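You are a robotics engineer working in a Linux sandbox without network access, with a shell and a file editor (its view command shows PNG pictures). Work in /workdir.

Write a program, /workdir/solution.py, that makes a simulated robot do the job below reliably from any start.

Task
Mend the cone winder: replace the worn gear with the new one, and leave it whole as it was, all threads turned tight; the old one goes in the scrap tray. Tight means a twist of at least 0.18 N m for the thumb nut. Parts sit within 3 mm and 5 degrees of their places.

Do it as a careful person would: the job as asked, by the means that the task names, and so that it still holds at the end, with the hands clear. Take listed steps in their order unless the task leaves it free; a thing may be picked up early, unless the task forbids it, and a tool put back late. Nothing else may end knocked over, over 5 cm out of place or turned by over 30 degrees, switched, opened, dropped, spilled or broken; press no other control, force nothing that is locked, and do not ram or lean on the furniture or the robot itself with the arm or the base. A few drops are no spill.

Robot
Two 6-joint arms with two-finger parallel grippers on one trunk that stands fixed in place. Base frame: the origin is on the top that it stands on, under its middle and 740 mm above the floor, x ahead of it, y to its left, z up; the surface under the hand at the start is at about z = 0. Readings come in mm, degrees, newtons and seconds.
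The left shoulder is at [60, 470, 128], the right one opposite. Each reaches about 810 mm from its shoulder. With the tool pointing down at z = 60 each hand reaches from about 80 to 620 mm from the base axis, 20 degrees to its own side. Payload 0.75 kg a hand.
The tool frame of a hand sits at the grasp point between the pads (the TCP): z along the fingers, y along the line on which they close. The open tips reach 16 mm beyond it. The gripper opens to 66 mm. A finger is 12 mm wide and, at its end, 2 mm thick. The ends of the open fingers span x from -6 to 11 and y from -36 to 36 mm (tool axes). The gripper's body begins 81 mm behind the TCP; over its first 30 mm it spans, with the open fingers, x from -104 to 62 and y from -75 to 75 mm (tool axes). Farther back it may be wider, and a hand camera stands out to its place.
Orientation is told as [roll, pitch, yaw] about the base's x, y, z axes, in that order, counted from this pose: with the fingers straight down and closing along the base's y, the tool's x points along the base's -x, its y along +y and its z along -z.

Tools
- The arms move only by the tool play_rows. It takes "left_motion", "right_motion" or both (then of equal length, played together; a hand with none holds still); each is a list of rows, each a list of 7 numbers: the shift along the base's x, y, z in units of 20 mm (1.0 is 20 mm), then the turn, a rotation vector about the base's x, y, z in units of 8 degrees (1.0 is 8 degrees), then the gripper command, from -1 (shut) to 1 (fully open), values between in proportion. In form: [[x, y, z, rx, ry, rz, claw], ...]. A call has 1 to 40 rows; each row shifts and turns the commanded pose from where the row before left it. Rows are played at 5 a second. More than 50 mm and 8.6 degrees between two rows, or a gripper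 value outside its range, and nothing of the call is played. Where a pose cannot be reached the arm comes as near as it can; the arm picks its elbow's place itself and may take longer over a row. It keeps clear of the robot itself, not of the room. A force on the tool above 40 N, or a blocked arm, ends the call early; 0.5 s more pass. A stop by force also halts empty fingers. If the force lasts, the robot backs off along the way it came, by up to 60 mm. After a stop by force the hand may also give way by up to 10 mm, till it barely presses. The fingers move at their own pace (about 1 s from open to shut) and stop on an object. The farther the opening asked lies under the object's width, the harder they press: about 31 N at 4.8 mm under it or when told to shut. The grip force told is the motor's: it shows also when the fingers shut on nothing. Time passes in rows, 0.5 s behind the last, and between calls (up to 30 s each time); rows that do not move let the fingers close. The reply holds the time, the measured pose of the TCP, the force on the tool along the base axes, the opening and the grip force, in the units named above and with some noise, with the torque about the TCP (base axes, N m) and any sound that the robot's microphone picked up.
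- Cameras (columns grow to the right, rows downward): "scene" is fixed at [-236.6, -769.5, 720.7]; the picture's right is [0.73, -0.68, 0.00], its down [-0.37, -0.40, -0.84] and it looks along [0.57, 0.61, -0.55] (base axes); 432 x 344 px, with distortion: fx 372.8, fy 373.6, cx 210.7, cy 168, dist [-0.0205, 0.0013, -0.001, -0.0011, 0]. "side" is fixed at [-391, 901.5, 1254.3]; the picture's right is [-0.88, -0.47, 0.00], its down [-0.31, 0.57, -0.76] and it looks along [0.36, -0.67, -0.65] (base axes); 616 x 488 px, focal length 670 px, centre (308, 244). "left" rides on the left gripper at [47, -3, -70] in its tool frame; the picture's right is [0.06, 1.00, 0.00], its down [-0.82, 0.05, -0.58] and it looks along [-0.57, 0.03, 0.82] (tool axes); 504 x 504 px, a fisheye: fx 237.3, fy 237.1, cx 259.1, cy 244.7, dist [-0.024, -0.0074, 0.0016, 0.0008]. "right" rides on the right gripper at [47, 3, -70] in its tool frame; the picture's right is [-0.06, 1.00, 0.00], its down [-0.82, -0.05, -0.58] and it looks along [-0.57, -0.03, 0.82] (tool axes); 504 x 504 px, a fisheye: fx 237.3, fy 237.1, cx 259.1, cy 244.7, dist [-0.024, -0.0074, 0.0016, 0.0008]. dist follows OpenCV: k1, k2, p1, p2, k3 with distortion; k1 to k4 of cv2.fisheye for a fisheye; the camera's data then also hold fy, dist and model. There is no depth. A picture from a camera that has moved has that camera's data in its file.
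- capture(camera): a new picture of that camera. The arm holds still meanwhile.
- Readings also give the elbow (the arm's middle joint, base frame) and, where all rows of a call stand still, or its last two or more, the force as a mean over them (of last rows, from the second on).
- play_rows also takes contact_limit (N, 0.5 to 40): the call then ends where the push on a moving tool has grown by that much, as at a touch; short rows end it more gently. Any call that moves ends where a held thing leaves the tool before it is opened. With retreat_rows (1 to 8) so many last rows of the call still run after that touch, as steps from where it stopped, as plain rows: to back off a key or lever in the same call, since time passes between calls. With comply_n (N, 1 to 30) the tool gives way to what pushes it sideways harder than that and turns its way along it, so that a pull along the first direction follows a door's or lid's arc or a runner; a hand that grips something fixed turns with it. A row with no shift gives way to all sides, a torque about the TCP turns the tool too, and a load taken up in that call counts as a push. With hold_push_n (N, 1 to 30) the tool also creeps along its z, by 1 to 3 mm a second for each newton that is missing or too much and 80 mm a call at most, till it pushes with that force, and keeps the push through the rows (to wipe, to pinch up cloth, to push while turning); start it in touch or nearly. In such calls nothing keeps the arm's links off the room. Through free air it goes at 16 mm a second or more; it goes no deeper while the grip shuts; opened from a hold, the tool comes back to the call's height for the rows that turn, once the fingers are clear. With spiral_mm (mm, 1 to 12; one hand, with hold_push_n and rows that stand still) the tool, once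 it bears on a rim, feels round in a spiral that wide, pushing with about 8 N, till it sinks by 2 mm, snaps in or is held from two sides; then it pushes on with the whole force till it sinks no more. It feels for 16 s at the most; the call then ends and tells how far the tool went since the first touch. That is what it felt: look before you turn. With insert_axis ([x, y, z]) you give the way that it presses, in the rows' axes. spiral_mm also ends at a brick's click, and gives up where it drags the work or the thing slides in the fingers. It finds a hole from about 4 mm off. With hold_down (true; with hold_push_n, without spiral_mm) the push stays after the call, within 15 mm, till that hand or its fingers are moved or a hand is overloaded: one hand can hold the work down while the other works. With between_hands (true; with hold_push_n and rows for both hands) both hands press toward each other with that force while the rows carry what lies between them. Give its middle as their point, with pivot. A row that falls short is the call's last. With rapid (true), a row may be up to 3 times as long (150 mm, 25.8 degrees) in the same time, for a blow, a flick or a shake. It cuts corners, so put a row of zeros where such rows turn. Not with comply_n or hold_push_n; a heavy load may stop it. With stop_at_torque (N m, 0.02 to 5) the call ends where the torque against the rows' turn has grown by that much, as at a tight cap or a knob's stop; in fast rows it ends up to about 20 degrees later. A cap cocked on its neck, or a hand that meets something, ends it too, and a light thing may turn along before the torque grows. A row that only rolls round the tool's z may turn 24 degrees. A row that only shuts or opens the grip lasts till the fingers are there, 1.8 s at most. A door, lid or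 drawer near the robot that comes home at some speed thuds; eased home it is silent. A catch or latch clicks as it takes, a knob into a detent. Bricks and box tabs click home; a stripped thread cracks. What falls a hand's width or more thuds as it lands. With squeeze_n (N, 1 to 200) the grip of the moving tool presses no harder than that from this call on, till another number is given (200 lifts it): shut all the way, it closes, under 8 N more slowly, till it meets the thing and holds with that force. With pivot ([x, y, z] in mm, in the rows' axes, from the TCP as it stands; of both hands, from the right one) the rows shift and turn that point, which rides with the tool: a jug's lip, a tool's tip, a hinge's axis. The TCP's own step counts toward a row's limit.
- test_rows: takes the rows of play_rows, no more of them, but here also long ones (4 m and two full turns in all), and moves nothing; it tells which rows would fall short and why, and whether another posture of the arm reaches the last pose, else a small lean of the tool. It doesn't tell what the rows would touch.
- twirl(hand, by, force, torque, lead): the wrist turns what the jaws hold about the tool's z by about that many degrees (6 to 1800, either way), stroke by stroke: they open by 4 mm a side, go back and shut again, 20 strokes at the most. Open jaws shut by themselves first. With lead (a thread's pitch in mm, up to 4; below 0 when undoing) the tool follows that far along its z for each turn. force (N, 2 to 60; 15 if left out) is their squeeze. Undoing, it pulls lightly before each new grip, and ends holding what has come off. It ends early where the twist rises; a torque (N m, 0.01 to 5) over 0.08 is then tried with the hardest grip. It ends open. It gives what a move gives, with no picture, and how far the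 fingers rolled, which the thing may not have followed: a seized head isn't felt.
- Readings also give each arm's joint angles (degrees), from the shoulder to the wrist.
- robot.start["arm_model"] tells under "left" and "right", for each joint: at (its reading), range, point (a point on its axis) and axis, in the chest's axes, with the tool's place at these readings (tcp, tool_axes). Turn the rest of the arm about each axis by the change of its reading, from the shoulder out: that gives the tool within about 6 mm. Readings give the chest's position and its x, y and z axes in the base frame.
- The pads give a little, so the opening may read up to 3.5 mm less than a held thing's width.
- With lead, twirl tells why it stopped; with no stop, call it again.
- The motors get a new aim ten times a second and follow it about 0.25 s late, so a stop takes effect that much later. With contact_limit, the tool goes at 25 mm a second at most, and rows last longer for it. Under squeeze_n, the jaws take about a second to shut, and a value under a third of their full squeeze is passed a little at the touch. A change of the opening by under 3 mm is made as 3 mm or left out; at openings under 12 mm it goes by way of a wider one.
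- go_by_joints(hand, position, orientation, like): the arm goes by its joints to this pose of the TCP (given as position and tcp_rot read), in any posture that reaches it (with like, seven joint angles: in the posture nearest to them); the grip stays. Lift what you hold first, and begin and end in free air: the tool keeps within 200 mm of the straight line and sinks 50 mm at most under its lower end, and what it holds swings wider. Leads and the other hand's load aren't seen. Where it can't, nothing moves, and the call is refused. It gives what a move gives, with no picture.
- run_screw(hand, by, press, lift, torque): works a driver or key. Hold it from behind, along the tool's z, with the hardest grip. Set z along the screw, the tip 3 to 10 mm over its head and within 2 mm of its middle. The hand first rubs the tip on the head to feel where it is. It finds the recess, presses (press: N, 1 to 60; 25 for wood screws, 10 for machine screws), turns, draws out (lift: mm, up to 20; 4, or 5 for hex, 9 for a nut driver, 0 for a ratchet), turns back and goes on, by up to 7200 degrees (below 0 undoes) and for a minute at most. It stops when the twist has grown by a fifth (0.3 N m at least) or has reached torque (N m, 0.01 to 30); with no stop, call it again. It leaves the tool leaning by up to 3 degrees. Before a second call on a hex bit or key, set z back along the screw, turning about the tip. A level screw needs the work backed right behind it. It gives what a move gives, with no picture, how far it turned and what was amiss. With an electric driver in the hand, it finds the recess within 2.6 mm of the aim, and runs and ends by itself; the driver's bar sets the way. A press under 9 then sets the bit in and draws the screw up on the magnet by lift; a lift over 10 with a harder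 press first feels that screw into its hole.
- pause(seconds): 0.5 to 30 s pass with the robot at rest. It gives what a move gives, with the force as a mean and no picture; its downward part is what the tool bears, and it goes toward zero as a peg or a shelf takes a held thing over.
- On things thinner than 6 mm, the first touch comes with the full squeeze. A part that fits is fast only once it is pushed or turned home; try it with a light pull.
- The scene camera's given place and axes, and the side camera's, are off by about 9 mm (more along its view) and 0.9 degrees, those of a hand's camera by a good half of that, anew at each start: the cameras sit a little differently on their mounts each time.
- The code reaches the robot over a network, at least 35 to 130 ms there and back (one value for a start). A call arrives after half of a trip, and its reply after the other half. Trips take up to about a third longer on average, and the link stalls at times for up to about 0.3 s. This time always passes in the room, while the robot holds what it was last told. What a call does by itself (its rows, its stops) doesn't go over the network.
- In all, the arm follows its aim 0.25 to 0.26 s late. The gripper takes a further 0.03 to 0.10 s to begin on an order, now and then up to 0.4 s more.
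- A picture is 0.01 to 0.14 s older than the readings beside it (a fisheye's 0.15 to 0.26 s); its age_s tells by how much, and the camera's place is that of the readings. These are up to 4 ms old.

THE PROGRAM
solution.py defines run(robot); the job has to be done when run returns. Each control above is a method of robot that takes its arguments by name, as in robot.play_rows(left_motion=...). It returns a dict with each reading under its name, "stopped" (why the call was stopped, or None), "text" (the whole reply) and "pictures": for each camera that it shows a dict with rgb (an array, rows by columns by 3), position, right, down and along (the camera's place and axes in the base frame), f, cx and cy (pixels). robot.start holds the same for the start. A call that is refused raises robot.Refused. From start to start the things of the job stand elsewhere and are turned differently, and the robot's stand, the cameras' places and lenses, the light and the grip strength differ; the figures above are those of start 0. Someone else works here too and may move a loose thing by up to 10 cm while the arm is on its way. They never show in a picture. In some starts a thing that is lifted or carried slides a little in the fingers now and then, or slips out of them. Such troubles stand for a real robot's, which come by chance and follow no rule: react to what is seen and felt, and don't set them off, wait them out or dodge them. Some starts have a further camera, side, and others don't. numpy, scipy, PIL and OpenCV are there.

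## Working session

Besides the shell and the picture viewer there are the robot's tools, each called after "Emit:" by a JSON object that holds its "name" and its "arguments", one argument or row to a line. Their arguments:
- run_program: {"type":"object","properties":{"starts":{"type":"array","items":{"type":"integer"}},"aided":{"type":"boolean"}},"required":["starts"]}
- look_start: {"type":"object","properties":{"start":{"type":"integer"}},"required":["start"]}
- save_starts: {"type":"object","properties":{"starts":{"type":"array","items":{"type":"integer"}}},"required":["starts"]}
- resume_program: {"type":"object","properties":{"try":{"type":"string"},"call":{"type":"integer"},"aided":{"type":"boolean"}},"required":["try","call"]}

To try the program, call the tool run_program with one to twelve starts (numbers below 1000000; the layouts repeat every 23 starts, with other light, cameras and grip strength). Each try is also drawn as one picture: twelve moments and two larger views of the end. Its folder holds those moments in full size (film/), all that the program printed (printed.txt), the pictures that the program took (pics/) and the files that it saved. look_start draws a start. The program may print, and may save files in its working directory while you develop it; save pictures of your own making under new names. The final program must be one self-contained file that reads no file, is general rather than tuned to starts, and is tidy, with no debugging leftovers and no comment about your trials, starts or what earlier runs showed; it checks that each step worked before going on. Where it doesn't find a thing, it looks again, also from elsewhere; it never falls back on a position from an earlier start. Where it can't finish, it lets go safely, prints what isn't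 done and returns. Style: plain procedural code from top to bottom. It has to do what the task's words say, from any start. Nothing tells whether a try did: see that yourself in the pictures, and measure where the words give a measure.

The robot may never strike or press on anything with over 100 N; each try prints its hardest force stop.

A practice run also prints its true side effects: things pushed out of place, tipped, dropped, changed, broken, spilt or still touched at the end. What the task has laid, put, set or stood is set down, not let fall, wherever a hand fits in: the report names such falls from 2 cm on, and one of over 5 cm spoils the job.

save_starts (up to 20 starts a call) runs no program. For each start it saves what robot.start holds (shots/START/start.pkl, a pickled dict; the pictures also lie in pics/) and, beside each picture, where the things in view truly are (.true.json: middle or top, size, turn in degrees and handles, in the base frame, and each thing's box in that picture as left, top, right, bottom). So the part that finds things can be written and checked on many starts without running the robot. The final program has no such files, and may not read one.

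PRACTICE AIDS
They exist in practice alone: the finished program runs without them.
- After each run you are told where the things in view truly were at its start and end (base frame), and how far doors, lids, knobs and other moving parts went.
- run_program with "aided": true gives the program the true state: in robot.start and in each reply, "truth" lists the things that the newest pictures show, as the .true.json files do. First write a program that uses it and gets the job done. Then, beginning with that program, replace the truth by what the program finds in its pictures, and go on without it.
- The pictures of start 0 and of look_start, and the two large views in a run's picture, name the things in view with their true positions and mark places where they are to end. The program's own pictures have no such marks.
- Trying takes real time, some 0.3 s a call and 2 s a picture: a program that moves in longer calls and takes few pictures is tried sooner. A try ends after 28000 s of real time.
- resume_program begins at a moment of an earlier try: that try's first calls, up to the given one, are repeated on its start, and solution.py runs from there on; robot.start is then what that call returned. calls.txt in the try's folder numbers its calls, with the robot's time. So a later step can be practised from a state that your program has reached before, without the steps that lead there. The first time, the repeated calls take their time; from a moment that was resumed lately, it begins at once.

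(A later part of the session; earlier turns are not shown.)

```bash
cat /tmp/a.txt /tmp/b.txt /tmp/c.txt; kill -- -$(cat /tmp/bash_jobs.1000/fcc838e3d32b/pid)
```

```text
search bridge 0.65 [-0.2 88.1 83.6] [-0.1 -0.4  0.9] 86 0.34 [ 2.  88.  83.1] [-0.1 -0.3  0.9]
search bridge 0.65 [-0.2 88.1 85.5] [-0.1 -0.3  0.9] 82 0.32 [ 2.5 88.2 84.9] [-0.1 -0.3  1. ]
search bridge 0.64 [ 2.1 58.3 93. ] [-0.9  0.3 -0. ] 21 0.11 [ 1.5 55.2 93. ] [-1.   0.3 -0. ]
search bridge 0.64 [ 2.1 58.3 92.9] [-0.9  0.4 -0.1] 19 0.1 [ 1.2 57.9 93. ] [-0.9  0.4 -0.1]
search bridge 0.63 [ 2.  35.8 88.6] [0.2 0.  1. ] 100 0.62 [ 2.  31.2 85.5] [0.2 0.  1. ]
search bridge 0.63 [ 2.  35.8 89.1] [0. 0. 1.] 97 0.63 [ 1.8 34.1 86.1] [-0.1 -0.   1. ]
search bridge 0.62 [-6.3 30.8 85.7] [-0.1 -0.1  1. ] 13 0.07 [-2.8 29.7 85.5] [-0.1 -0.1  1. ]
search bridge 0.62 [-6.3 30.8 85.3] [-0.2 -0.2  1. ] 15 0.1 [-4.6 28.5 85. ] [-0.2 -0.2  1. ]
search bridge 0.62 [-3.4 56.3 88.1] [0.1 0.  1. ] 21 0.13 [-2.  56.7 87.8] [0.1 0.  1. ]
search bridge 0.62 [-3.4 56.3 89.1] [0. 0. 1.] 21 0.14 [-1.2 54.9 88.6] [ 0. -0.  1.]
search bridge 0.62 [ 0.3 43.6 71. ] [-1.  0.  0.] 20 0.08 [ 4.4 43.3 70.9] [-1.  0.  0.]
search bridge 0.62 [ 4.2 30.1 96.8] [-1.   0.   0.3] 32 0.32 [ 0.3 30.4 97.1] [-1.   0.   0.3]
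search bridge 0.62 [ 4.2 30.1 97.2] [-0.9  0.   0.4] 35 0.35 [-0.5 30.  97.4] [-0.9  0.   0.4]
search bridge 0.61 [ 1.1 42.2 89.1] [0. 0. 1.] 14 0.07 [ 3.  43.3 88.8] [-0.  0.  1.]
search bridge 0.61 [ 1.1 42.2 88.9] [0.1 0.  1. ] 16 0.08 [ 3.2 43.5 88.6] [0.1 0.  1. ]
slid 181 1.0 [ 0.9 21.1 84.4] [ 0.  1. -0.] [ 0.6 -0.   0.8]
31 56.6 [49.6 57.2] True 180 1.0 [ 0.9 21.1 84.4] y [ 1.1 57.3 -0. ] roll 36
search bridge 0.73 [ 0.7 48.1 89.1] [0. 0. 1.] 139 0.51 [ 1.2 44.5 84.1] [0.1 0.  1. ]
search bridge 0.73 [ 3.4 58.6 87. ] [-0.3  0.1  1. ] 140 0.5 [ 0.7 57.7 83.5] [-0.2  0.   1. ]
search bridge 0.73 [ 3.4 58.6 88. ] [-0.3  0.   1. ] 146 0.51 [ 0.6 56.1 84.3] [-0.2  0.   1. ]
search bridge 0.71 [ 1.4 52.5 89.1] [0.1 0.  1. ] 154 0.55 [ 1.2 54.2 83.9] [-0. -0.  1.]
search bridge 0.7 [-0.6 19.9 89.1] [0. 0. 1.] 141 0.64 [ 0.8 20.4 84.4] [ 0.1 -0.   1. ]
search bridge 0.69 [ 3.1 21.1 93. ] [-0.9  0.1 -0.3] 32 0.15 [ 5.  20.  92.6] [-0.9  0.1 -0.3]
search bridge 0.69 [ 3.1 21.1 93.4] [-1.   0.1 -0.3] 25 0.13 [ 4.4 19.5 93.1] [-1.   0.1 -0.2]
search bridge 0.69 [ 2.4 16.9 97.7] [-1.   0.  -0.3] 62 0.3 [ 4.5 13.6 97.4] [-1.  -0.  -0.3]
search bridge 0.66 [-0.6 49.5 89.1] [0. 0. 1.] 39 0.15 [ 1.7 50.2 88.9] [-0. -0.  1.]
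search bridge 0.66 [ 0.2 54.6 88. ] [ 0.1 -0.   1. ] 36 0.13 [-0.7 51.8 87.4] [ 0.1 -0.   1. ]
search bridge 0.66 [ 0.2 54.6 87.6] [ 0.1 -0.1  1. ] 33 0.12 [-1.1 52.  87.1] [ 0.1 -0.   1. ]
slid 224 0.9824561403508771 [ 0.8 21.1 84.5] [0. 1. 0.] [ 0.6 -0.   0.8]
32 55.7 [ 1.6 27.4] True 222 0.98 [ 0.8 21.1 84.5] y [ 1.2 57.3  0.2] roll 36
search bridge 0.75 [-0.4 46.4 89.1] [0. 0. 1.] 80 0.39 [ 1.4 47.5 87.7] [-0.   0.1  1. ]
search bridge 0.74 [  0.5 -40.4  88. ] [-0.2 -0.   1. ] 19 0.1 [ -0.  -42.4  87.9] [-0.2 -0.   1. ]
search bridge 0.74 [  0.5 -40.4  89.1] [0. 0. 1.] 17 0.09 [ -0.3 -40.6  88.9] [-0. -0.  1.]
search bridge 0.73 [ -2.4 -40.2  98.5] [-1.  -0.1 -0. ] 49 0.54 [ -8.7 -40.6  98.5] [-1.  -0.1  0. ]
search bridge 0.73 [ -2.4 -40.2  98.5] [-1.   0.  -0.2] 58 0.42 [ -7.4 -37.7  98.5] [-1.   0.  -0.2]
search bridge 0.73 [ 0.5 43.8 89.1] [0. 0. 1.] 78 0.39 [ 1.3 43.  87.5] [-0.   0.1  1. ]
search bridge 0.73 [  3.1 -42.5  95.4] [-0.9 -0.1 -0.4] 12 0.07 [  2.4 -42.7  95.4] [-0.9 -0.1 -0.4]
search bridge 0.72 [ 1.5 15.6 84.4] [-0.1  0.1  1. ] 23 0.09 [-0.3 17.4 83.9] [-0.1  0.1  1. ]
search bridge 0.72 [ 1.5 15.6 88.9] [-0.1  0.   1. ] 21 0.08 [-0.4 17.5 89. ] [-0.1  0.   1. ]
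search bridge 0.71 [ 6.1 47.6 86.5] [-0.3  0.   1. ] 82 0.39 [ 2.  47.4 85.2] [-0.3  0.1  0.9]
search bridge 0.71 [ 6.1 47.6 88. ] [-0.3  0.   1. ] 79 0.38 [ 2.  47.7 86.5] [-0.3  0.1  1. ]
search bridge 0.7 [ 0.  26.  89.2] [0. 0. 1.] 84 0.39 [ 1.2 25.2 89.4] [-0. -0.  1.]
search bridge 0.7 [ 0.  26.  89.1] [-0.1  0.   1. ] 93 0.42 [ 0.6 26.  87.2] [-0.  -0.1  1. ]
slid 135 0.6887755102040817 [-0.7 38.5 91.5] [0. 1. 0.] [ 0.8 -0.  -0.6]
33 55.8 [-0.5 21.2] False 135 0.69 [-0.7 38.5 91.5] y [ 1.  57.3  0.4] roll 129
search bridge 0.77 [ 1.8 76.4 88.5] [-0.2  0.   1. ] 88 0.43 [ 2.2 71.5 87.2] [-0.1  0.1  1. ]
search bridge 0.77 [ 1.8 76.4 88.2] [-0.2 -0.1  1. ] 70 0.35 [ 2.3 75.2 87.9] [-0.1 -0.1  1. ]
search bridge 0.74 [-1.5 72.9 89.1] [0. 0. 1.] 79 0.41 [ 2.3 73.1 89.6] [0. 0. 1.]
search bridge 0.74 [ 1.8 19.3 84.7] [-0.2  0.1  1. ] 51 0.23 [ 1.1 20.7 84.3] [-0.2  0.1  1. ]
search bridge 0.74 [ 1.8 19.3 88.7] [-0.2  0.   1. ] 31 0.14 [ 1.4 22.1 88.5] [-0.1  0.   1. ]
search bridge 0.73 [ 1.1 24.8 89.2] [0. 0. 1.] 95 0.49 [ 1.3 22.9 88.7] [-0.  -0.1  1. ]
search bridge 0.73 [ 1.1 24.8 89.1] [-0.1  0.   1. ] 100 0.49 [ 1.1 22.8 88.4] [-0.1 -0.1  1. ]
search bridge 0.71 [ 1.1 62.2 88.4] [-0.1  0.1  1. ] 89 0.45 [ 1.6 63.5 87.3] [-0.1  0.1  1. ]
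search bridge 0.71 [ 1.1 62.2 89.1] [0. 0. 1.] 83 0.42 [ 1.9 63.7 87.6] [-0.   0.1  1. ]
search bridge 0.7 [ 6.  79.1 85.3] [0.3 0.2 0.9] 74 0.37 [ 2.7 78.8 85.1] [0.3 0.2 0.9]
search bridge 0.7 [ 6.  79.1 86.3] [0.2 0.3 0.9] 75 0.37 [ 2.6 78.8 86.2] [0.2 0.3 0.9]
search bridge 0.68 [ 4.8  0.3 80.1] [-0.3  0.3  0.9] 12 0.05 [ 2.3  1.  80.1] [-0.3  0.3  0.9]
search bridge 0.68 [ 4.8  0.3 81.7] [-0.2  0.2  1. ] 12 0.06 [ 5.4 -1.6 81.6] [-0.2  0.2  1. ]
search bridge 0.66 [128.6 -53.5  35. ] [-1.   0.1 -0.1] 10 0.06 [127.3 -54.9  35. ] [-1.   0.1 -0. ]
search bridge 0.66 [128.6 -53.5  38.5] [-1.   0.2 -0. ] 12 0.07 [129.7 -52.7  38.6] [-1.   0.2 -0. ]
slid 170 0.8095238095238095 [ 1.2 21.8 81. ] [0. 1. 0.] [ 0.5 -0.   0.9]
34 60.4 [ 0.9 51.4] True 194 0.97 [ 1.2 21.8 81. ] y [ 1.1 57.3  0.1] roll 31
search bridge 0.76 [ 1.3 90.1 83.1] [-0.1 -0.4  0.9] 88 0.41 [ 2.3 88.3 84. ] [-0.1 -0.4  0.9]
search bridge 0.76 [ 1.3 90.1 84.4] [-0.1 -0.3  0.9] 74 0.37 [ 2.  89.6 84.5] [-0.1 -0.3  1. ]
search bridge 0.73 [ 2.  17.6 83.9] [-0.2  0.2  1. ] 59 0.29 [ 0.9 20.1 83.6] [-0.3  0.1  1. ]
search bridge 0.73 [ 2.  17.6 88.4] [-0.2  0.   1. ] 35 0.17 [ 0.9 22.5 87.9] [-0.2  0.   1. ]
search bridge 0.73 [-2.1 86.3 85.2] [ 0.  -0.4  0.9] 81 0.39 [ 2.4 89.3 86. ] [ 0.  -0.4  0.9]
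search bridge 0.73 [-2.1 86.3 85.9] [-0.1 -0.3  0.9] 90 0.44 [ 2.4 89.  86.3] [-0.1 -0.3  0.9]
search bridge 0.73 [ 1.1 22.  89.1] [0. 0. 1.] 93 0.48 [ 1.1 23.8 88.4] [-0.  -0.1  1. ]
search bridge 0.73 [ 1.1 22.  89. ] [-0.1  0.   1. ] 99 0.49 [ 1.1 23.8 88. ] [-0.1 -0.1  1. ]
search bridge 0.7 [ 0.3 42.6 89.1] [0. 0. 1.] 74 0.38 [-0.9 41.4 87.9] [-0.  -0.1  1. ]
search bridge 0.7 [ 0.3 42.6 88.7] [-0.1  0.   1. ] 76 0.38 [-1.  41.7 87.7] [-0.1 -0.1  1. ]
search bridge 0.69 [ 7.2 12.3 87.7] [-0.9  0.1 -0.3] 64 0.33 [ 1.5 12.9 88.2] [-0.9  0.2 -0.4]
search bridge 0.69 [ 7.2 12.3 87.8] [-0.9  0.2 -0.3] 66 0.34 [ 1.6 11.7 88.1] [-0.9  0.2 -0.4]
search bridge 0.68 [134.7 -50.5  25.9] [-1.  0.  0.] 11 0.06 [134.5 -50.8  25.9] [-1. -0. -0.]
search bridge 0.68 [134.7 -50.5  37.2] [-1.   0.2 -0. ] 12 0.06 [135.1 -49.7  37.2] [-1.   0.2 -0.1]
search bridge 0.67 [-3.3 85.8 93.8] [-0.9 -0.4  0.2] 54 0.44 [-3.8 87.6 93.8] [-0.9 -0.4  0.2]
search bridge 0.67 [-3.3 85.8 94.5] [-0.9 -0.4  0.1] 52 0.45 [-5.1 86.1 94.5] [-0.9 -0.4  0.1]
slid 153 0.75 [ 1.2 22.  79.5] [0. 1. 0.] [ 0.5 -0.   0.9]
35 57.9 [ 0.8 64.9] False 168 0.83 [ 1.2 22.  79.5] y [ 1.1 57.3  0.2] roll 29
search bridge 0.6 [115.7 141.8  40. ] [-1.   0.1  0.1] 12 0.06 [116.1 140.5  40. ] [-1.   0.1  0.1]
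search bridge 0.6 [115.7 141.8  39.9] [-1.   0.2 -0.2] 14 0.07 [115.4 142.2  39.9] [-1.   0.2 -0.1]
search bridge 0.59 [ 84.9 148.2  50.7] [-0.9  0.2  0.3] 12 0.05 [ 84.6 148.3  50.7] [-0.9  0.2  0.3]
search bridge 0.59 [ 84.9 148.2  53.8] [-0.9  0.2  0.2] 12 0.06 [ 84.4 149.5  53.7] [-0.9  0.2  0.2]
search bridge 0.57 [ 10.6 167.3  66.1] [-1.   0.2  0.1] 13 0.07 [  9.9 167.3  66.1] [-1.   0.2  0.1]
search bridge 0.57 [ 10.6 167.3  66. ] [-1.   0.2  0.1] 15 0.07 [ 10.1 168.   66.1] [-1.   0.2  0.1]
search bridge 0.57 [ 65.6 149.9  55.1] [-1.   0.3 -0. ] 19 0.1 [ 66.5 149.7  55.1] [-1.   0.3 -0. ]
search bridge 0.57 [ 65.6 149.9  57.7] [-1.   0.3  0. ] 13 0.08 [ 65.9 148.6  57.7] [-1.   0.3  0. ]
search bridge 0.55 [ 11.8 169.8  62.4] [-1.   0.2  0.1] 11 0.08 [ 15.7 167.5  62.4] [-1.   0.2  0. ]
search bridge 0.55 [ 11.8 169.8  63.5] [-1.   0.3  0. ] 11 0.1 [ 15.2 167.8  63.4] [-1.   0.3  0. ]
search bridge 0.55 [  6.7 152.1  69.3] [-1.   0.1  0.1] 7 0.04 [  7.3 151.9  69.3] [-1.   0.1  0.1]
search bridge 0.55 [  6.7 152.1  69.4] [-1.   0.2 -0. ] 8 0.06 [  8.7 151.3  69.4] [-1.   0.2 -0. ]
search bridge 0.55 [ 33.6 151.5  60.8] [-0.9  0.3 -0.2] 18 0.1 [ 33.9 150.6  60.7] [-0.9  0.3 -0.1]
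search bridge 0.55 [ 33.6 151.5  63. ] [-0.9  0.3 -0.1] 19 0.1 [ 33.8 150.9  63. ] [-0.9  0.3 -0.1]
search bridge 0.55 [ 34.9 151.9  63.8] [-1.   0.2  0.1] 19 0.11 [ 37.6 148.4  63.8] [-1.   0.2  0.1]
search bridge 0.55 [ 34.9 151.9  63.3] [-0.9  0.3  0.2] 19 0.12 [ 39.6 151.8  63.1] [-0.9  0.3  0.1]
slid 32 0.10596026490066225 [ 43.7 141.4  60.8] [ 0.9  0.4 -0.2] [-0.1  0.6  0.8]
36 52.9 [-20.8 127.5] False 30 0.1 [ 43.7 141.4  60.8] y [ 50.   24.8 -13. ] roll -4
search bridge 0.57 [-103.   151.    44.1] [-1.  -0.3  0.1] 3 0.01 [-103.1  150.7   44.1] [-1.  -0.3  0.1]
search bridge 0.57 [-103.   151.    48.2] [-0.9 -0.3  0.1] 4 0.02 [-103.   151.3   48.2] [-0.9 -0.3  0.1]
search bridge 0.57 [-106.9  150.3   44.1] [-1.  -0.2  0.1] 15 0.07 [-104.7  151.9   44.1] [-1.  -0.2  0.1]
search bridge 0.57 [-106.9  150.3   47.8] [-1.  -0.3 -0.1] 11 0.05 [-105.9  149.2   47.7] [-1.  -0.3 -0.1]
search bridge 0.56 [-100.9  151.1   44.2] [-0.9 -0.2  0.2] 1 0.0 [-101.   150.8   44.2] [-0.9 -0.2  0.2]
search bridge 0.56 [-100.9  151.1   48.6] [-1.  -0.3 -0.1] 3 0.01 [-101.1  150.1   48.6] [-1.  -0.3 -0.1]
search bridge 0.56 [-30.1 149.   60.4] [-0.9 -0.4 -0.1] 12 0.07 [-30.2 149.7  60.4] [-0.9 -0.4 -0.1]
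search bridge 0.56 [-30.1 149.   61.9] [-0.9 -0.4 -0.2] 17 0.07 [-30.5 151.2  61.9] [-0.9 -0.4 -0.2]
search bridge 0.56 [-97.1 151.8  45.1] [-1.  -0.3  0. ] 19 0.09 [-93.7 152.1  45.1] [-1.  -0.3  0. ]
search bridge 0.56 [-97.1 151.8  49.4] [-1.  -0.3 -0.1] 16 0.07 [-93.1 153.6  49.5] [-1.  -0.3 -0.1]
search bridge 0.56 [-34.5 150.1  59. ] [-0.9 -0.4 -0.1] 16 0.06 [-33.6 148.4  59. ] [-0.9 -0.4 -0.1]
search bridge 0.56 [-34.5 150.1  60.4] [-0.9 -0.4 -0.2] 22 0.08 [-33.7 151.1  59.8] [-0.9 -0.4 -0.2]
search bridge 0.55 [-26.  149.6  60.4] [-0.9 -0.4 -0.1] 16 0.08 [-26.5 149.2  60.5] [-0.9 -0.4 -0.1]
search bridge 0.55 [-26.  149.6  62.6] [-0.9 -0.4 -0.2] 17 0.07 [-26.2 149.5  62.5] [-0.9 -0.4 -0.2]
search bridge 0.55 [-102.4  150.    34.2] [ 0.3 -0.2  0.9] 3 0.01 [-102.5  149.9   34.2] [ 0.3 -0.2  0.9]
search bridge 0.55 [-102.4  150.    38.8] [ 0.2 -0.3  0.9] 3 0.01 [-102.6  149.3   38.8] [ 0.2 -0.3  1. ]
slid 34 0.16113744075829384 [-21.1 138.6  65.4] [-0.9  0.2 -0.3] [0.2 1.  0. ]
37 51.9 [  3. 122.] False 33 0.15 [-21.1 138.6  65.4] y [-53.9  12.2 -15. ] roll 81
search bridge 0.69 [14.4 19.6 70.1] [-0.1  0.3  1. ] 27 0.2 [ 6.  20.6 69.9] [-0.1  0.3  1. ]
search bridge 0.69 [14.4 19.6 79.6] [-0.3  0.2  0.9] 10 0.07 [13.9 19.  79.5] [-0.3  0.2  0.9]
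search bridge 0.68 [ 1.7 18.7 92.9] [-0.9  0.1 -0.3] 53 0.42 [ 0.8 18.9 93.3] [-0.9  0.2 -0.4]
search bridge 0.68 [ 1.7 18.7 92.9] [-1.   0.1 -0.3] 49 0.39 [-5.4 19.1 92.9] [-1.   0.1 -0.3]
search bridge 0.64 [21.9 18.7 66.8] [-0.3  0.3  0.9] 7 0.05 [19.1 18.3 66.7] [-0.3  0.3  0.9]
search bridge 0.64 [21.9 18.7 69.1] [-0.2  0.4  0.9] 6 0.04 [19.1 18.8 68.9] [-0.2  0.4  0.9]
search bridge 0.63 [ 6.9 24.  82.4] [-0.3  0.1  0.9] 58 0.43 [ 2.9 21.  81.5] [-0.4  0.   0.9]
search bridge 0.63 [ 6.9 24.  87.7] [-0.3  0.   1. ] 68 0.52 [ 1.8 21.6 87. ] [-0.3 -0.   1. ]
search bridge 0.62 [26.5 14.4 58.2] [-0.9  0.1 -0.3] 15 0.1 [23.4 17.1 58.1] [-0.9  0.1 -0.3]
search bridge 0.62 [26.5 14.4 59. ] [-0.9  0.2 -0.3] 16 0.11 [22.9 18.1 58.8] [-0.9  0.2 -0.3]
search bridge 0.61 [10.7 18.  78.6] [-0.9  0.3 -0.2] 52 0.39 [ 5.4 20.3 78.6] [-0.9  0.3 -0.2]
search bridge 0.61 [10.7 18.  80. ] [-0.9  0.3 -0.3] 57 0.42 [ 4.  20.8 80.2] [-0.9  0.3 -0.3]
search bridge 0.61 [  7.  101.9  78. ] [-0.4 -0.2  0.9] 19 0.08 [ 5.4 94.8 77.9] [-0.4 -0.2  0.9]
search bridge 0.61 [  7.  101.9  79.4] [-0.3 -0.3  0.9] 24 0.11 [ 4.5 95.3 79.4] [-0.3 -0.3  0.9]
search bridge 0.6 [ 12.4 104.9  76.5] [-0.4 -0.2  0.9] 14 0.06 [  9.9 104.1  76.6] [-0.4 -0.2  0.9]
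search bridge 0.6 [ 12.4 104.9  78.1] [-0.4 -0.3  0.9] 12 0.05 [  9.6 103.   78. ] [-0.4 -0.3  0.9]
slid 130 0.9629629629629629 [ 1.2 21.1 84.4] [ 0.  1. -0.] [ 0.6 -0.   0.8]
38 48.6 [  1.2 125.3] True 130 0.96 [ 1.2 21.1 84.4] y [ 1.1 57.3 -0. ] roll 36
search bridge 0.56 [-37.2   8.1  45.2] [0. 0. 1.] 44 0.35 [-33.7  12.4  44.8] [-0. -0.  1.]
search bridge 0.56 [-45.8  11.2  41.2] [0.4 0.  0.9] 14 0.11 [-44.9  11.6  41.2] [0.4 0.  0.9]
search bridge 0.56 [-45.8  11.2  49. ] [ 0.4 -0.1  0.9] 39 0.48 [-51.6  11.3  49.7] [ 0.3 -0.1  0.9]
search bridge 0.53 [-54.5   9.4  34.6] [ 0.1 -0.   1. ] 22 0.18 [-58.3   8.6  35. ] [ 0. -0.  1.]
search bridge 0.53 [-54.5   9.4  42.1] [ 0.3 -0.2  0.9] 42 0.53 [-60.    9.5  42.7] [ 0.3 -0.2  0.9]
search bridge 0.53 [-44.4 -18.4  41.4] [-0.3 -0.1  1. ] 29 0.23 [-35.3 -16.1  40.6] [-0.2 -0.1  1. ]
search bridge 0.53 [-44.4 -18.4  40.9] [-0.4 -0.1  0.9] 32 0.24 [-34.4 -16.6  40.1] [-0.3 -0.1  0.9]
search bridge 0.49 [-61.5  10.1  31.3] [ 0.3 -0.1  0.9] 9 0.08 [-64.2   9.5  31.6] [ 0.3 -0.1  0.9]
search bridge 0.49 [-61.5  10.1  37.6] [ 0.1 -0.3  1. ] 45 0.34 [-62.9  10.1  37.8] [ 0.1 -0.3  1. ]
search bridge 0.49 [-28.4   5.   63.2] [-1.  -0.1  0.3] 36 0.3 [-26.    6.4  62.9] [-1.  -0.1  0.3]
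search bridge 0.49 [-28.4   5.   63.8] [-1.  -0.1  0. ] 35 0.28 [-26.3   6.4  63.5] [-1.  -0.1  0. ]
search bridge 0.49 [-42.9 -53.9  39.9] [0.1 0.1 1. ] 11 0.1 [-42.2 -53.8  39.9] [0.  0.1 1. ]
search bridge 0.49 [-42.9 -53.9  39.8] [0.2 0.1 1. ] 11 0.09 [-41.7 -53.7  39.7] [0.2 0.1 1. ]
search bridge 0.48 [-52.2 -71.9  36. ] [-0.2 -0.1  1. ] 40 0.26 [-64.5 -71.8  37.4] [-0.2 -0.1  1. ]
search bridge 0.48 [-52.2 -71.9  37.6] [-0.3 -0.1  1. ] 39 0.27 [-63.7 -71.8  38.9] [-0.2 -0.1  1. ]
slid 62 0.5849056603773585 [-47.2 -40.5  46.5] [-0.2  1.  -0.1] [-1.  -0.2 -0.2]
39 51.8 [119.3 -13.2] False 62 0.59 [-47.2 -40.5  46.5] y [-9.4 55.9 -8.6] roll -99
search bridge 0.68 [ 6.1 53.4 87.2] [0.3 0.  1. ] 85 0.43 [ 2.9 52.3 86.7] [0.3 0.1 1. ]
search bridge 0.68 [ 6.1 53.4 87.5] [0.3 0.  1. ] 85 0.44 [ 3.  52.1 87.1] [0.3 0.1 1. ]
search bridge 0.66 [ 3.5 30.2 88.8] [-0.1  0.   1. ] 77 0.4 [ 2.4 27.7 88.9] [-0.1  0.   1. ]
search bridge 0.66 [ 3.5 30.2 88.4] [-0.2  0.   1. ] 76 0.39 [ 2.4 27.7 88.3] [-0.2  0.   1. ]
search bridge 0.65 [ 2.3 57.8 96.1] [-0.9 -0.   0.4] 17 0.09 [ 1.7 59.  96. ] [-0.9 -0.   0.4]
search bridge 0.65 [ 2.3 57.8 97.4] [-1.   0.   0.3] 14 0.07 [ 2.8 56.9 97.4] [-1.   0.1  0.3]
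search bridge 0.65 [ 8.3 49.1 85.7] [0.4 0.1 0.9] 23 0.15 [ 5.3 50.2 85.6] [0.4 0.1 0.9]
search bridge 0.65 [ 5.5 49.  77.8] [-0.9  0.3  0.3] 67 0.37 [ 3.8 50.5 77.9] [-0.9  0.2  0.3]
search bridge 0.65 [ 5.5 49.  78. ] [-0.9  0.3  0.1] 59 0.4 [ 1.7 47.8 77.6] [-0.9  0.3  0.1]
< truncated lines 161-327 >
...-0.9  0.3 -0.3]
search bridge 0.66 [ 6.1 20.9 81.6] [-0.9  0.4 -0. ] 71 0.58 [ 7.5 20.6 81.7] [-0.9  0.3 -0. ]
search bridge 0.66 [  6.4 -28.9  82.6] [-0.9  0.2 -0.3] 21 0.12 [  4.7 -30.9  82.6] [-0.9  0.2 -0.3]
search bridge 0.66 [  6.4 -28.9  83.7] [-0.9  0.3 -0.3] 17 0.1 [  4.9 -30.6  83.7] [-0.9  0.3 -0.3]
search bridge 0.64 [ 7.5 47.7 86.8] [-0.9  0.3 -0.3] 31 0.14 [ 5.2 48.4 86.7] [-0.9  0.3 -0.3]
search bridge 0.64 [ 7.5 47.7 92.2] [-0.9  0.2 -0.3] 33 0.15 [ 5.9 47.2 92.2] [-0.9  0.2 -0.3]
search bridge 0.62 [11.9 45.  75.3] [-0.3  0.3  0.9] 30 0.16 [16.4 46.9 75.3] [-0.3  0.3  0.9]
search bridge 0.62 [11.9 45.  82.8] [-0.3  0.1  0.9] 21 0.1 [15.6 45.8 82.6] [-0.3  0.2  0.9]
search bridge 0.61 [ 6.7 50.2 91.5] [-0.9  0.2 -0.4] 41 0.23 [ 8.3 46.8 91.3] [-0.9  0.2 -0.3]
search bridge 0.6 [ 6.8  0.9 86.4] [-0.9  0.1 -0.3] 64 0.36 [ 3.2  2.7 86.2] [-0.9  0.2 -0.3]
search bridge 0.6 [ 6.8  0.9 85.7] [-0.9  0.2 -0.3] 61 0.32 [ 3.   2.4 85.6] [-0.9  0.2 -0.3]
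search bridge 0.59 [ 6.7 16.5 79. ] [-0.9  0.3  0.1] 13 0.07 [ 4.7 15.9 79. ] [-0.9  0.3  0.1]
search bridge 0.59 [ 6.7 16.5 80.4] [-0.9  0.4  0. ] 15 0.09 [ 6.4 17.8 80.3] [-0.9  0.4  0. ]
search bridge 0.57 [  7.7 -51.4  78.7] [-0.9  0.2 -0.3] 36 0.23 [  8.1 -54.3  78.6] [-0.9  0.2 -0.3]
search bridge 0.57 [  7.7 -51.4  93.8] [-0.9  0.3 -0.3] 14 0.1 [  9.1 -52.3  93.7] [-0.9  0.3 -0.3]
slid 74 0.6379310344827587 [  5.8 -24.   64.1] [-0.  -0.9 -0.3] [ 1. -0. -0.]
62 62.4 [19.8 13.8] False 75 0.64 [  5.8 -24.   64.1] y [ -2.7 -54.3 -18.1] roll 92
search bridge 0.72 [ 8.6 79.2 71.5] [-1.   0.1 -0.1] 133 0.96 [ 8.3 79.1 71.5] [-1.   0.  -0.1]
search bridge 0.72 [ 8.6 79.2 92.2] [-0.9 -0.3 -0.4] 27 0.12 [ 6.9 81.1 92.3] [-0.9 -0.3 -0.3]
search bridge 0.66 [ 7.5 54.  87.8] [-0.9  0.3 -0.3] 27 0.14 [ 5.4 57.7 87.7] [-0.9  0.4 -0.3]
search bridge 0.66 [ 7.5 54.  89.6] [-0.9  0.4 -0.3] 27 0.2 [ 5.8 54.4 89.5] [-0.9  0.4 -0.2]
search bridge 0.63 [14.5 72.5 83.3] [-0.4  0.   0.9] 19 0.09 [15.3 73.9 83.2] [-0.4  0.   0.9]
search bridge 0.63 [14.5 72.5 84.6] [-0.4  0.1  0.9] 20 0.09 [15.4 73.1 84.6] [-0.3  0.1  0.9]
search bridge 0.6 [  7.3 -13.7  83.4] [-0.9  0.4 -0.2] 21 0.17 [  6.7 -11.8  83.4] [-0.9  0.4 -0.2]
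search bridge 0.6 [  7.3 -13.7  83.7] [-0.9  0.4 -0.3] 58 0.42 [  3.2 -14.4  83.4] [-0.9  0.4 -0.3]
search bridge 0.6 [10.6 61.  81. ] [-0.3  0.4  0.9] 17 0.07 [13.  61.9 80.9] [-0.3  0.4  0.9]
search bridge 0.6 [11.4 95.  72. ] [-1.  0.  0.] 110 0.93 [ 9.9 94.4 72.1] [-1.  0.  0.]
search bridge 0.6 [ 7.3 -4.8 86.3] [-0.9  0.1 -0.4] 27 0.17 [ 6.7 -5.1 86.1] [-0.9  0.1 -0.3]
search bridge 0.6 [ 7.3 -4.8 85.2] [-0.9  0.2 -0.4] 28 0.16 [ 7.  -0.8 85.1] [-0.9  0.2 -0.3]
search bridge 0.58 [ 7.6 32.  82.4] [-0.9  0.3  0.2] 20 0.09 [10.5 30.3 82.3] [-0.9  0.3  0.2]
search bridge 0.58 [ 7.6 32.  85. ] [-0.9  0.4  0.1] 15 0.09 [ 7.7 34.4 85. ] [-0.9  0.4  0.1]
slid 133 0.9851851851851852 [ 7.  23.1 71.2] [0. 1. 0.] [ 1.  -0.  -0.1]
63 60.7 [21.1 54.1] True 133 0.99 [ 7.  23.1 71.2] y [ 1.3 57.3  0.5] roll 95
search bridge 0.66 [ 8.9 87.  71.6] [-1.   0.1 -0.2] 119 0.88 [ 8.6 87.  71.5] [-1.   0.  -0.1]
search bridge 0.64 [ 10.3 108.4  72. ] [-1.  0.  0.] 102 0.87 [ 10.3 108.4  72. ] [-1.  0.  0.]
search bridge 0.62 [ 8.5 62.5 89.6] [-0.9  0.3 -0.3] 30 0.16 [ 6.7 64.5 89.4] [-0.9  0.3 -0.3]
search bridge 0.62 [ 8.5 62.5 91.6] [-0.9  0.4 -0.3] 25 0.13 [ 6.5 64.4 91.4] [-0.9  0.4 -0.3]
search bridge 0.58 [ 9.1 -5.9 74.2] [-1.   0.3 -0. ] 10 0.09 [ 9.1 -5.7 74.1] [-1.   0.3 -0. ]
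search bridge 0.58 [ 9.1 -5.9 73.1] [-0.9  0.4 -0. ] 25 0.22 [ 9.4 -7.3 72.9] [-0.9  0.4 -0. ]
search bridge 0.57 [ 11.6 -32.5  74.4] [-0.9  0.4 -0.1] 7 0.09 [ 12.5 -32.   74.3] [-0.9  0.4 -0.1]
search bridge 0.57 [ 11.6 -32.5  77.4] [-0.9  0.4 -0.3] 7 0.1 [ 11.1 -32.3  77.3] [-0.9  0.4 -0.3]
search bridge 0.57 [ 8.7 42.5 84.9] [-0.9  0.3 -0.1] 11 0.07 [ 8.8 42.7 84.9] [-0.9  0.3 -0.1]
search bridge 0.57 [ 8.7 42.5 87.6] [-0.9  0.4 -0. ] 15 0.09 [10.1 43.2 87.5] [-0.9  0.4 -0. ]
search bridge 0.55 [13.8 92.3 77.2] [-0.4 -0.3  0.9] 24 0.1 [15.  92.7 77.1] [-0.4 -0.3  0.9]
search bridge 0.55 [13.8 92.3 80.5] [-0.4 -0.2  0.9] 22 0.09 [15.4 93.5 80.5] [-0.4 -0.2  0.9]
search bridge 0.54 [ 7.7 87.5 80.9] [-0.4 -0.2  0.9] 23 0.08 [ 8.7 85.  80.5] [-0.4 -0.2  0.9]
search bridge 0.54 [ 7.7 87.5 82.4] [-0.4 -0.3  0.9] 21 0.08 [ 7.8 87.2 82.2] [-0.4 -0.3  0.9]
slid 126 1.0 [ 7.1 19.7 70.7] [0. 1. 0.] [ 1.  -0.  -0.1]
64 58.6 [21.2 77.3] True 126 1.0 [ 7.1 19.7 70.7] y [ 1.3 57.3  0.9] roll 95
search bridge 0.65 [ 9.2 57.1 72. ] [-1.  0.  0.] 121 0.92 [ 9.1 57.2 72. ] [-1. -0.  0.]
search bridge 0.65 [ 9.5 52.1 86.5] [-0.9  0.3 -0.3] 29 0.13 [10.6 52.8 86.8] [-0.9  0.4 -0.3]
search bridge 0.65 [ 9.5 52.1 89.4] [-0.9  0.4 -0.2] 26 0.14 [ 7.5 52.8 89.3] [-0.9  0.4 -0.2]
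search bridge 0.64 [ 10.7 101.5  72. ] [-1.  0.  0.] 126 0.91 [ 10.2 101.5  72. ] [-1. -0.  0.]
search bridge 0.62 [10.1 86.7 71.8] [-1.   0.1 -0.1] 124 0.91 [ 9.8 86.8 71.5] [-1.  0.  0.]
search bridge 0.62 [10.1 86.7 71.4] [-1.   0.1 -0.2] 124 0.91 [ 9.9 86.8 71. ] [-1.  0.  0.]
search bridge 0.62 [ 8.5 23.5 85.2] [-0.9  0.2 -0.4] 41 0.23 [ 6.7 25.9 85.1] [-0.9  0.2 -0.3]
search bridge 0.62 [ 8.5 23.5 87.6] [-0.9  0.2 -0.4] 44 0.24 [ 6.6 26.2 87.5] [-0.9  0.2 -0.3]
search bridge 0.57 [ 11.4 -37.1  73.2] [-0.9  0.4 -0.1] 8 0.11 [ 12.3 -37.1  73.3] [-0.9  0.4 -0.1]
search bridge 0.57 [ 11.4 -37.1  75.6] [-0.9  0.4 -0.3] 8 0.12 [  9.7 -36.5  75.6] [-0.9  0.4 -0.3]
search bridge 0.57 [ 9.9 37.5 83.9] [-0.9  0.3 -0.1] 18 0.12 [ 9.4 35.4 83.8] [-0.9  0.3 -0.1]
search bridge 0.57 [ 9.9 37.5 85.9] [-0.9  0.4 -0.2] 24 0.14 [ 8.9 35.4 85.7] [-0.9  0.4 -0.2]
search bridge 0.57 [ 9.2 -8.7 72.5] [-1.   0.3 -0.1] 29 0.28 [ 7.5 -8.2 72.4] [-1.   0.3 -0. ]
search bridge 0.57 [ 9.2 -8.7 71.7] [-0.9  0.4 -0. ] 13 0.12 [ 9.  -9.1 71.7] [-0.9  0.4 -0. ]
slid 134 0.9925925925925926 [ 8.2 19.  72.6] [0. 1. 0.] [ 1. -0.  0.]
65 57.7 [10.2 83.5] True 133 0.99 [ 8.2 19.  72.6] y [ 1.3 57.3  0.5] roll 89
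search bridge 0.78 [ 8.4 16.5 87.8] [-0.9  0.1 -0.4] 58 0.21 [ 5.4 15.2 87.1] [-0.9  0.2 -0.3]
search bridge 0.78 [ 8.4 16.5 87.1] [-0.9  0.2 -0.4] 55 0.2 [ 5.4 15.1 86.5] [-0.9  0.2 -0.3]
search bridge 0.75 [ 7.  -0.6 85.5] [-0.9  0.2  0.3] 48 0.16 [ 4.7 -5.4 85.4] [-0.9  0.2  0.3]
search bridge 0.75 [ 7.  -0.6 90.8] [-1.   0.2  0.2] 95 0.46 [ 3.7  0.8 90.7] [-1.   0.2  0.2]
search bridge 0.75 [  6.8 -28.6  89.7] [-0.9  0.3  0.3] 39 0.15 [  4.  -24.6  89.5] [-0.9  0.3  0.3]
search bridge 0.75 [  6.8 -28.6  91.4] [-0.9  0.3  0.3] 34 0.12 [ 11.3 -29.3  91.3] [-0.9  0.3  0.3]
search bridge 0.74 [  7.3 -23.2  84.3] [-1.   0.2  0. ] 99 0.54 [  6.3 -23.   83.4] [-1.   0.2 -0. ]
search bridge 0.74 [  7.3 -23.2  82.5] [-0.9  0.2 -0.4] 41 0.14 [  6.5 -21.4  82.3] [-0.9  0.2 -0.3]
search bridge 0.73 [ 7.5 -7.8 85.5] [-0.9  0.3  0.2] 18 0.07 [ 7.4 -9.5 85.4] [-0.9  0.3  0.2]
search bridge 0.73 [ 7.5 -7.8 86.1] [-0.9  0.3  0.1] 16 0.1 [ 6.3 -7.8 86.1] [-0.9  0.3  0.1]
search bridge 0.73 [  6.2 -54.4  72. ] [-1.  0.  0.] 148 0.71 [  6.2 -55.2  72.3] [-1.  0.  0.]
search bridge 0.73 [  6.2 -54.4  91.8] [-0.9 -0.3  0.4] 35 0.12 [  3.5 -56.   91.7] [-0.9 -0.3  0.3]
search bridge 0.72 [ 8.9  3.3 74.3] [-0.9  0.3  0.2] 25 0.11 [ 7.2  4.  74.1] [-0.9  0.3  0.2]
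search bridge 0.72 [ 8.9  3.3 75.6] [-0.9  0.4  0. ] 8 0.05 [ 8.5  3.  75.6] [-0.9  0.4  0. ]
search bridge 0.71 [ 8.4 17.8 79.2] [-1.   0.3  0.1] 10 0.06 [ 7.6 17.8 79.1] [-1.   0.3  0.1]
search bridge 0.71 [ 8.4 17.8 80.6] [-0.9  0.4  0.1] 14 0.09 [ 7.6 18.  80.6] [-0.9  0.3  0.1]
slid 205 0.9951456310679612 [ 8.  22.  72.2] [-0. -1.  0.] [-1.  0.  0.]
66 59.9 [18.8 14.2] True 202 0.99 [ 8.  22.  72.2] y [ -1.4 -57.3   1.2] roll -89
search bridge 0.68 [ 6.9 -6.7 86.3] [-0.9  0.1 -0.4] 43 0.16 [ 5.  -8.1 86.1] [-0.9  0.1 -0.4]
search bridge 0.68 [ 6.9 -6.7 85.3] [-0.9  0.2 -0.4] 48 0.17 [ 4.  -8.5 84.8] [-0.9  0.1 -0.3]
search bridge 0.62 [ 6.6  4.1 87.7] [-0.9  0.1 -0.4] 118 0.43 [ 2.1  6.  87.3] [-1.   0.  -0.3]
search bridge 0.62 [ 6.6  4.1 86.7] [-0.9  0.2 -0.4] 108 0.38 [ 2.   6.8 86.6] [-0.9  0.1 -0.3]
search bridge 0.58 [  4.9 -13.8  89. ] [-0.9  0.2  0.3] 90 0.39 [  1.5 -15.3  88.7] [-0.9  0.2  0.3]
search bridge 0.58 [  4.9 -13.8  92.7] [-0.9  0.2  0.3] 49 0.21 [  4.1 -15.6  92.4] [-0.9  0.2  0.3]
search bridge 0.58 [ 6.9 -8.  87.1] [-0.9  0.2  0.3] 60 0.25 [ 4.3 -6.5 87.3] [-0.9  0.2  0.3]
search bridge 0.58 [ 6.9 -8.  90.3] [-0.9  0.2  0.3] 57 0.26 [ 4.5 -6.4 89.8] [-0.9  0.2  0.3]
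search bridge 0.57 [  7.  -20.2  87.2] [-0.9  0.3  0.2] 41 0.22 [  5.3 -20.5  87.1] [-0.9  0.2  0.2]
search bridge 0.57 [  7.  -20.2  89.8] [-0.9  0.2  0.3] 37 0.16 [  4.2 -20.3  89.6] [-0.9  0.2  0.3]
search bridge 0.56 [ 5.5 -9.5 96.2] [-0.9  0.  -0.4] 54 0.21 [  3.3 -12.   95.9] [-1.  -0.  -0.3]
search bridge 0.55 [ 5.7  1.  89.1] [-0.9  0.2 -0.3] 44 0.16 [ 5.8 -4.1 88.3] [-0.9  0.2 -0.3]
search bridge 0.55 [ 5.7  1.  86.7] [-0.9  0.2 -0.3] 44 0.15 [ 5.3 -2.4 86.3] [-0.9  0.2 -0.3]
search bridge 0.52 [  5.1 -15.9  86.1] [-0.9  0.2 -0.3] 44 0.16 [  3.9 -17.7  85.7] [-0.9  0.2 -0.3]
search bridge 0.52 [  5.1 -15.9  86.1] [-0.9  0.3 -0.3] 43 0.16 [  4.2 -13.6  86.7] [-0.9  0.3 -0.3]
slid 154 0.9333333333333333 [ 7.6  2.6 77.4] [-0.  -1.  -0.1] [ 1. -0.  0.]
67 57.1 [ -2.4 -35.2] True 158 0.96 [ 7.6  2.6 77.4] y [ -1.3 -57.2  -3.3] roll 88
search bridge 0.58 [ 23.2 119.9  55.6] [-1.   0.2  0.2] 60 0.48 [ 19.9 119.7  55. ] [-1.   0.2  0.1]
search bridge 0.58 [ 23.2 119.9  60.9] [-1.   0.3 -0.1] 60 0.48 [ 18.7 119.4  60.4] [-1.   0.3 -0.1]
search bridge 0.56 [ 28.9 107.9  46.4] [0.3 0.2 0.9] 73 0.42 [ 25.9 108.1  46.3] [0.3 0.2 0.9]
search bridge 0.56 [ 28.9 107.9  54.1] [0.3 0.3 0.9] 53 0.31 [ 22.1 107.5  53.6] [0.3 0.3 0.9]
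search bridge 0.56 [ 24.7 102.8  55.1] [-1.   0.2  0. ] 60 0.4 [ 20.4 103.1  55. ] [-1.   0.2  0. ]
search bridge 0.56 [ 24.7 102.8  62.8] [-0.9  0.3  0. ] 18 0.09 [ 25.9 103.3  63. ] [-0.9  0.3  0. ]
search bridge 0.56 [ 28.4 132.7  55.3] [0.4 0.  0.9] 95 0.57 [ 21.9 133.7  54.7] [0.4 0.  0.9]
search bridge 0.56 [ 28.4 132.7  58. ] [0.3 0.2 0.9] 24 0.15 [ 28.6 133.2  57.8] [0.3 0.2 0.9]
search bridge 0.55 [257.5 154.9  22.4] [-1.   0.1 -0. ] 6 0.06 [257.7 153.   22.3] [-1.   0.1 -0. ]
search bridge 0.54 [ 22.6 127.8  59.3] [-0.9  0.1  0.3] 41 0.3 [ 19.7 127.9  59.2] [-0.9  0.2  0.3]
search bridge 0.54 [ 22.6 127.8  64.9] [-0.9  0.2  0.2] 43 0.33 [ 16.6 128.5  64.7] [-0.9  0.2  0.2]
search bridge 0.53 [ 26.2 129.4  56.4] [-0.4  0.   0.9] 95 0.51 [ 21.2 129.5  55.7] [-0.4  0.   0.9]
search bridge 0.53 [  2.2 153.3  66.8] [-1.  -0.1 -0.2] 23 0.08 [  0.4 152.6  66.7] [-1.  -0.1 -0.2]
search bridge 0.53 [  2.2 153.3  67.1] [-0.9 -0.2 -0.3] 22 0.08 [ -0.2 152.6  66.7] [-0.9 -0.2 -0.3]
slid 82 0.845360824742268 [27.3 53.5 55.1] [ 0.  1. -0.] [ 0.9 -0.   0.5]
68 53.3 [-68.1  92.6] True 75 0.79 [27.3 53.5 55.1] y [ 1.6 57.3 -0.1] roll 60
search bridge 0.52 [-453.2  113.1    5.2] [0. 0. 1.] 0 0.0 [-453.2  113.1    5.1] [ 0. -0.  1.]
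search bridge 0.51 [-444.6  136.1   15. ] [-1.  0.  0.] 0 0.0 [-444.6  136.1   15. ] [-1.  0.  0.]
search bridge 0.51 [-329.1  110.8    5.2] [0. 0. 1.] 0 0.0 [-329.1  110.8    5.1] [ 0. -0.  1.]
search bridge 0.49 [-93.9 140.4  45.7] [-1.  -0.3 -0.1] 12 0.05 [-92.2 142.4  45.7] [-1.  -0.3 -0.1]
search bridge 0.49 [-93.9 140.4  50.1] [-1.  -0.3  0. ] 16 0.08 [-95.6 143.6  50.2] [-0.9 -0.3  0. ]
search bridge 0.49 [-346.1  148.4   15. ] [-1.  0.  0.] 0 0.0 [-346.1  148.4   15. ] [-1. -0.  0.]
search bridge 0.48 [-88.6 135.7  38.6] [-0.1 -0.2  1. ] 7 0.02 [-87.4 136.1  38.6] [-0.1 -0.2  1. ]
search bridge 0.48 [-88.6 135.7  41.6] [-0.1 -0.3  0.9] 9 0.03 [-88.6 136.8  41.7] [-0.1 -0.3  0.9]
search bridge 0.48 [-84.9 145.3  47.6] [-1.  -0.3 -0.1] 4 0.02 [-85.1 145.   47.6] [-1.  -0.3 -0.1]
search bridge 0.48 [-84.9 145.3  51. ] [-0.9 -0.3  0. ] 6 0.03 [-85.  145.2  51. ] [-0.9 -0.3  0. ]
search bridge 0.48 [-465.2   99.3   15. ] [-1.  0.  0.] 0 0.0 [-465.2   99.3   15. ] [-1. -0.  0.]
slid 33 0.14347826086956522 [-19.2 140.2  74.1] [-1.   0.  -0.3] [-0.1  0.9  0.3]
69 50.4 [ 25.  136.6] False 39 0.18 [-19.2 140.2  74.1] y [-54.7   1.1 -16.9] roll -14
search bridge 0.54 [  9.7 -17.9  70.5] [-0.9  0.1  0.4] 81 0.5 [ 12.3 -17.8  70.4] [-0.9  0.1  0.4]
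search bridge 0.53 [  9.5 -21.9  87.9] [-0.9  0.3  0.2] 14 0.07 [ 10.2 -23.2  87.8] [-0.9  0.3  0.2]
search bridge 0.53 [  9.5 -21.9  88.3] [-0.9  0.4  0.2] 12 0.06 [  9.9 -23.4  88.1] [-0.9  0.4  0.2]
search bridge 0.53 [  8.7 -19.3  87.9] [-1.   0.3  0.1] 34 0.16 [  7.9 -22.8  87.6] [-1.   0.3  0.1]
search bridge 0.53 [  8.7 -19.3  88.2] [-0.9  0.3  0.3] 22 0.15 [  9.1 -19.9  88.1] [-0.9  0.3  0.4]
search bridge 0.53 [ 11.4 -19.   84.8] [-0.9  0.4  0.2] 24 0.1 [ 12.7 -18.2  84.8] [-0.9  0.3  0.2]
search bridge 0.53 [ 11.4 -19.   84.4] [-0.9  0.4  0.1] 20 0.09 [ 11.5 -17.6  84.4] [-0.9  0.4  0.2]
search bridge 0.52 [  2.5 -21.9  85.3] [0.2 0.2 1. ] 19 0.09 [  4.7 -21.   85.1] [0.2 0.2 1. ]
search bridge 0.52 [  2.5 -21.9  85.5] [0.2 0.2 1. ] 18 0.08 [  3.6 -20.7  85.7] [0.2 0.2 1. ]
search bridge 0.52 [ 10.5 -20.4  84.1] [-0.9  0.4  0.2] 10 0.04 [ 11.  -21.7  84. ] [-0.9  0.4  0.2]
search bridge 0.52 [ 10.5 -20.4  85.2] [-0.9  0.5  0.1] 17 0.07 [ 10.1 -23.4  85.1] [-0.9  0.5  0.1]
search bridge 0.52 [  8.1 -27.2  89.5] [-0.9  0.3  0.2] 18 0.08 [  9.4 -28.5  89.3] [-0.9  0.3  0.2]
search bridge 0.52 [  8.1 -27.2  89.6] [-0.9  0.3  0.3] 18 0.09 [  9.3 -28.8  89.4] [-0.9  0.3  0.3]
search bridge 0.52 [  3.9 -21.7  84.2] [0.2 0.2 0.9] 16 0.08 [  0.7 -20.5  84.2] [0.2 0.2 0.9]
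search bridge 0.52 [  3.9 -21.7  84.2] [0.2 0.3 0.9] 15 0.07 [  0.3 -21.9  84.3] [0.2 0.3 0.9]
slid 178 0.7035573122529645 [ 7.9 19.9 72.3] [0. 1. 0.] [-1.  0.  0.]
70 44.8 [ 71.4 -47.5] False 176 0.69 [ 7.9 19.9 72.3] y [ 1.4 57.3  0. ] roll -90
search bridge 0.55 [-11.6  81.2  83.6] [-0.4  0.3  0.9] 14 0.1 [-10.6  80.6  83.5] [-0.4  0.3  0.9]
search bridge 0.55 [-11.6  81.2  84.6] [-0.4  0.2  0.9] 14 0.1 [-10.8  78.6  84.3] [-0.4  0.2  0.9]
search bridge 0.55 [-13.2  81.4  69.6] [-0.9 -0.1 -0.3] 93 0.54 [-11.   84.3  68.3] [-0.9 -0.1 -0.3]
search bridge 0.55 [-13.2  81.4  71. ] [-1.  -0.1 -0.1] 90 0.56 [-8.6 77.9 71.9] [-1.  -0.1 -0.2]
search bridge 0.52 [-14.9  78.7  83. ] [ 0.4 -0.1  0.9] 6 0.04 [-11.7  78.   82.7] [ 0.4 -0.1  0.9]
search bridge 0.52 [451.5 883.6   5.2] [0. 0. 1.] 0 0.0 [451.5 883.6   5.2] [ 0. -0.  1.]
search bridge 0.52 [418.3 738.4   5.2] [0. 0. 1.] 0 0.0 [418.3 738.4   5.2] [ 0. -0.  1.]
search bridge 0.51 [-426.6  135.    15. ] [-1.  0.  0.] 0 0.0 [-426.6  135.    15. ] [-1.  0.  0.]
search bridge 0.51 [-404.3  112.5   15. ] [-1.  0.  0.] 0 0.0 [-404.3  112.5   15. ] [-1.  0.  0.]
search bridge 0.51 [-14.7  80.8  82.6] [-0.4  0.1  0.9] 7 0.05 [-15.8  79.6  82.5] [-0.4  0.1  0.9]
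search bridge 0.51 [-14.7  80.8  83.8] [-0.4  0.2  0.9] 13 0.09 [-15.   80.1  83.7] [-0.4  0.2  0.9]
slid 86 0.9662921348314607 [-6.2 22.2 60.6] [-0. -1. -0.] [-0.9  0.   0.5]
71 18.4 [71.  91.9] True 86 0.92 [-6.2 22.2 60.6] y [ -1.7 -57.3  -0.5] roll -62
```

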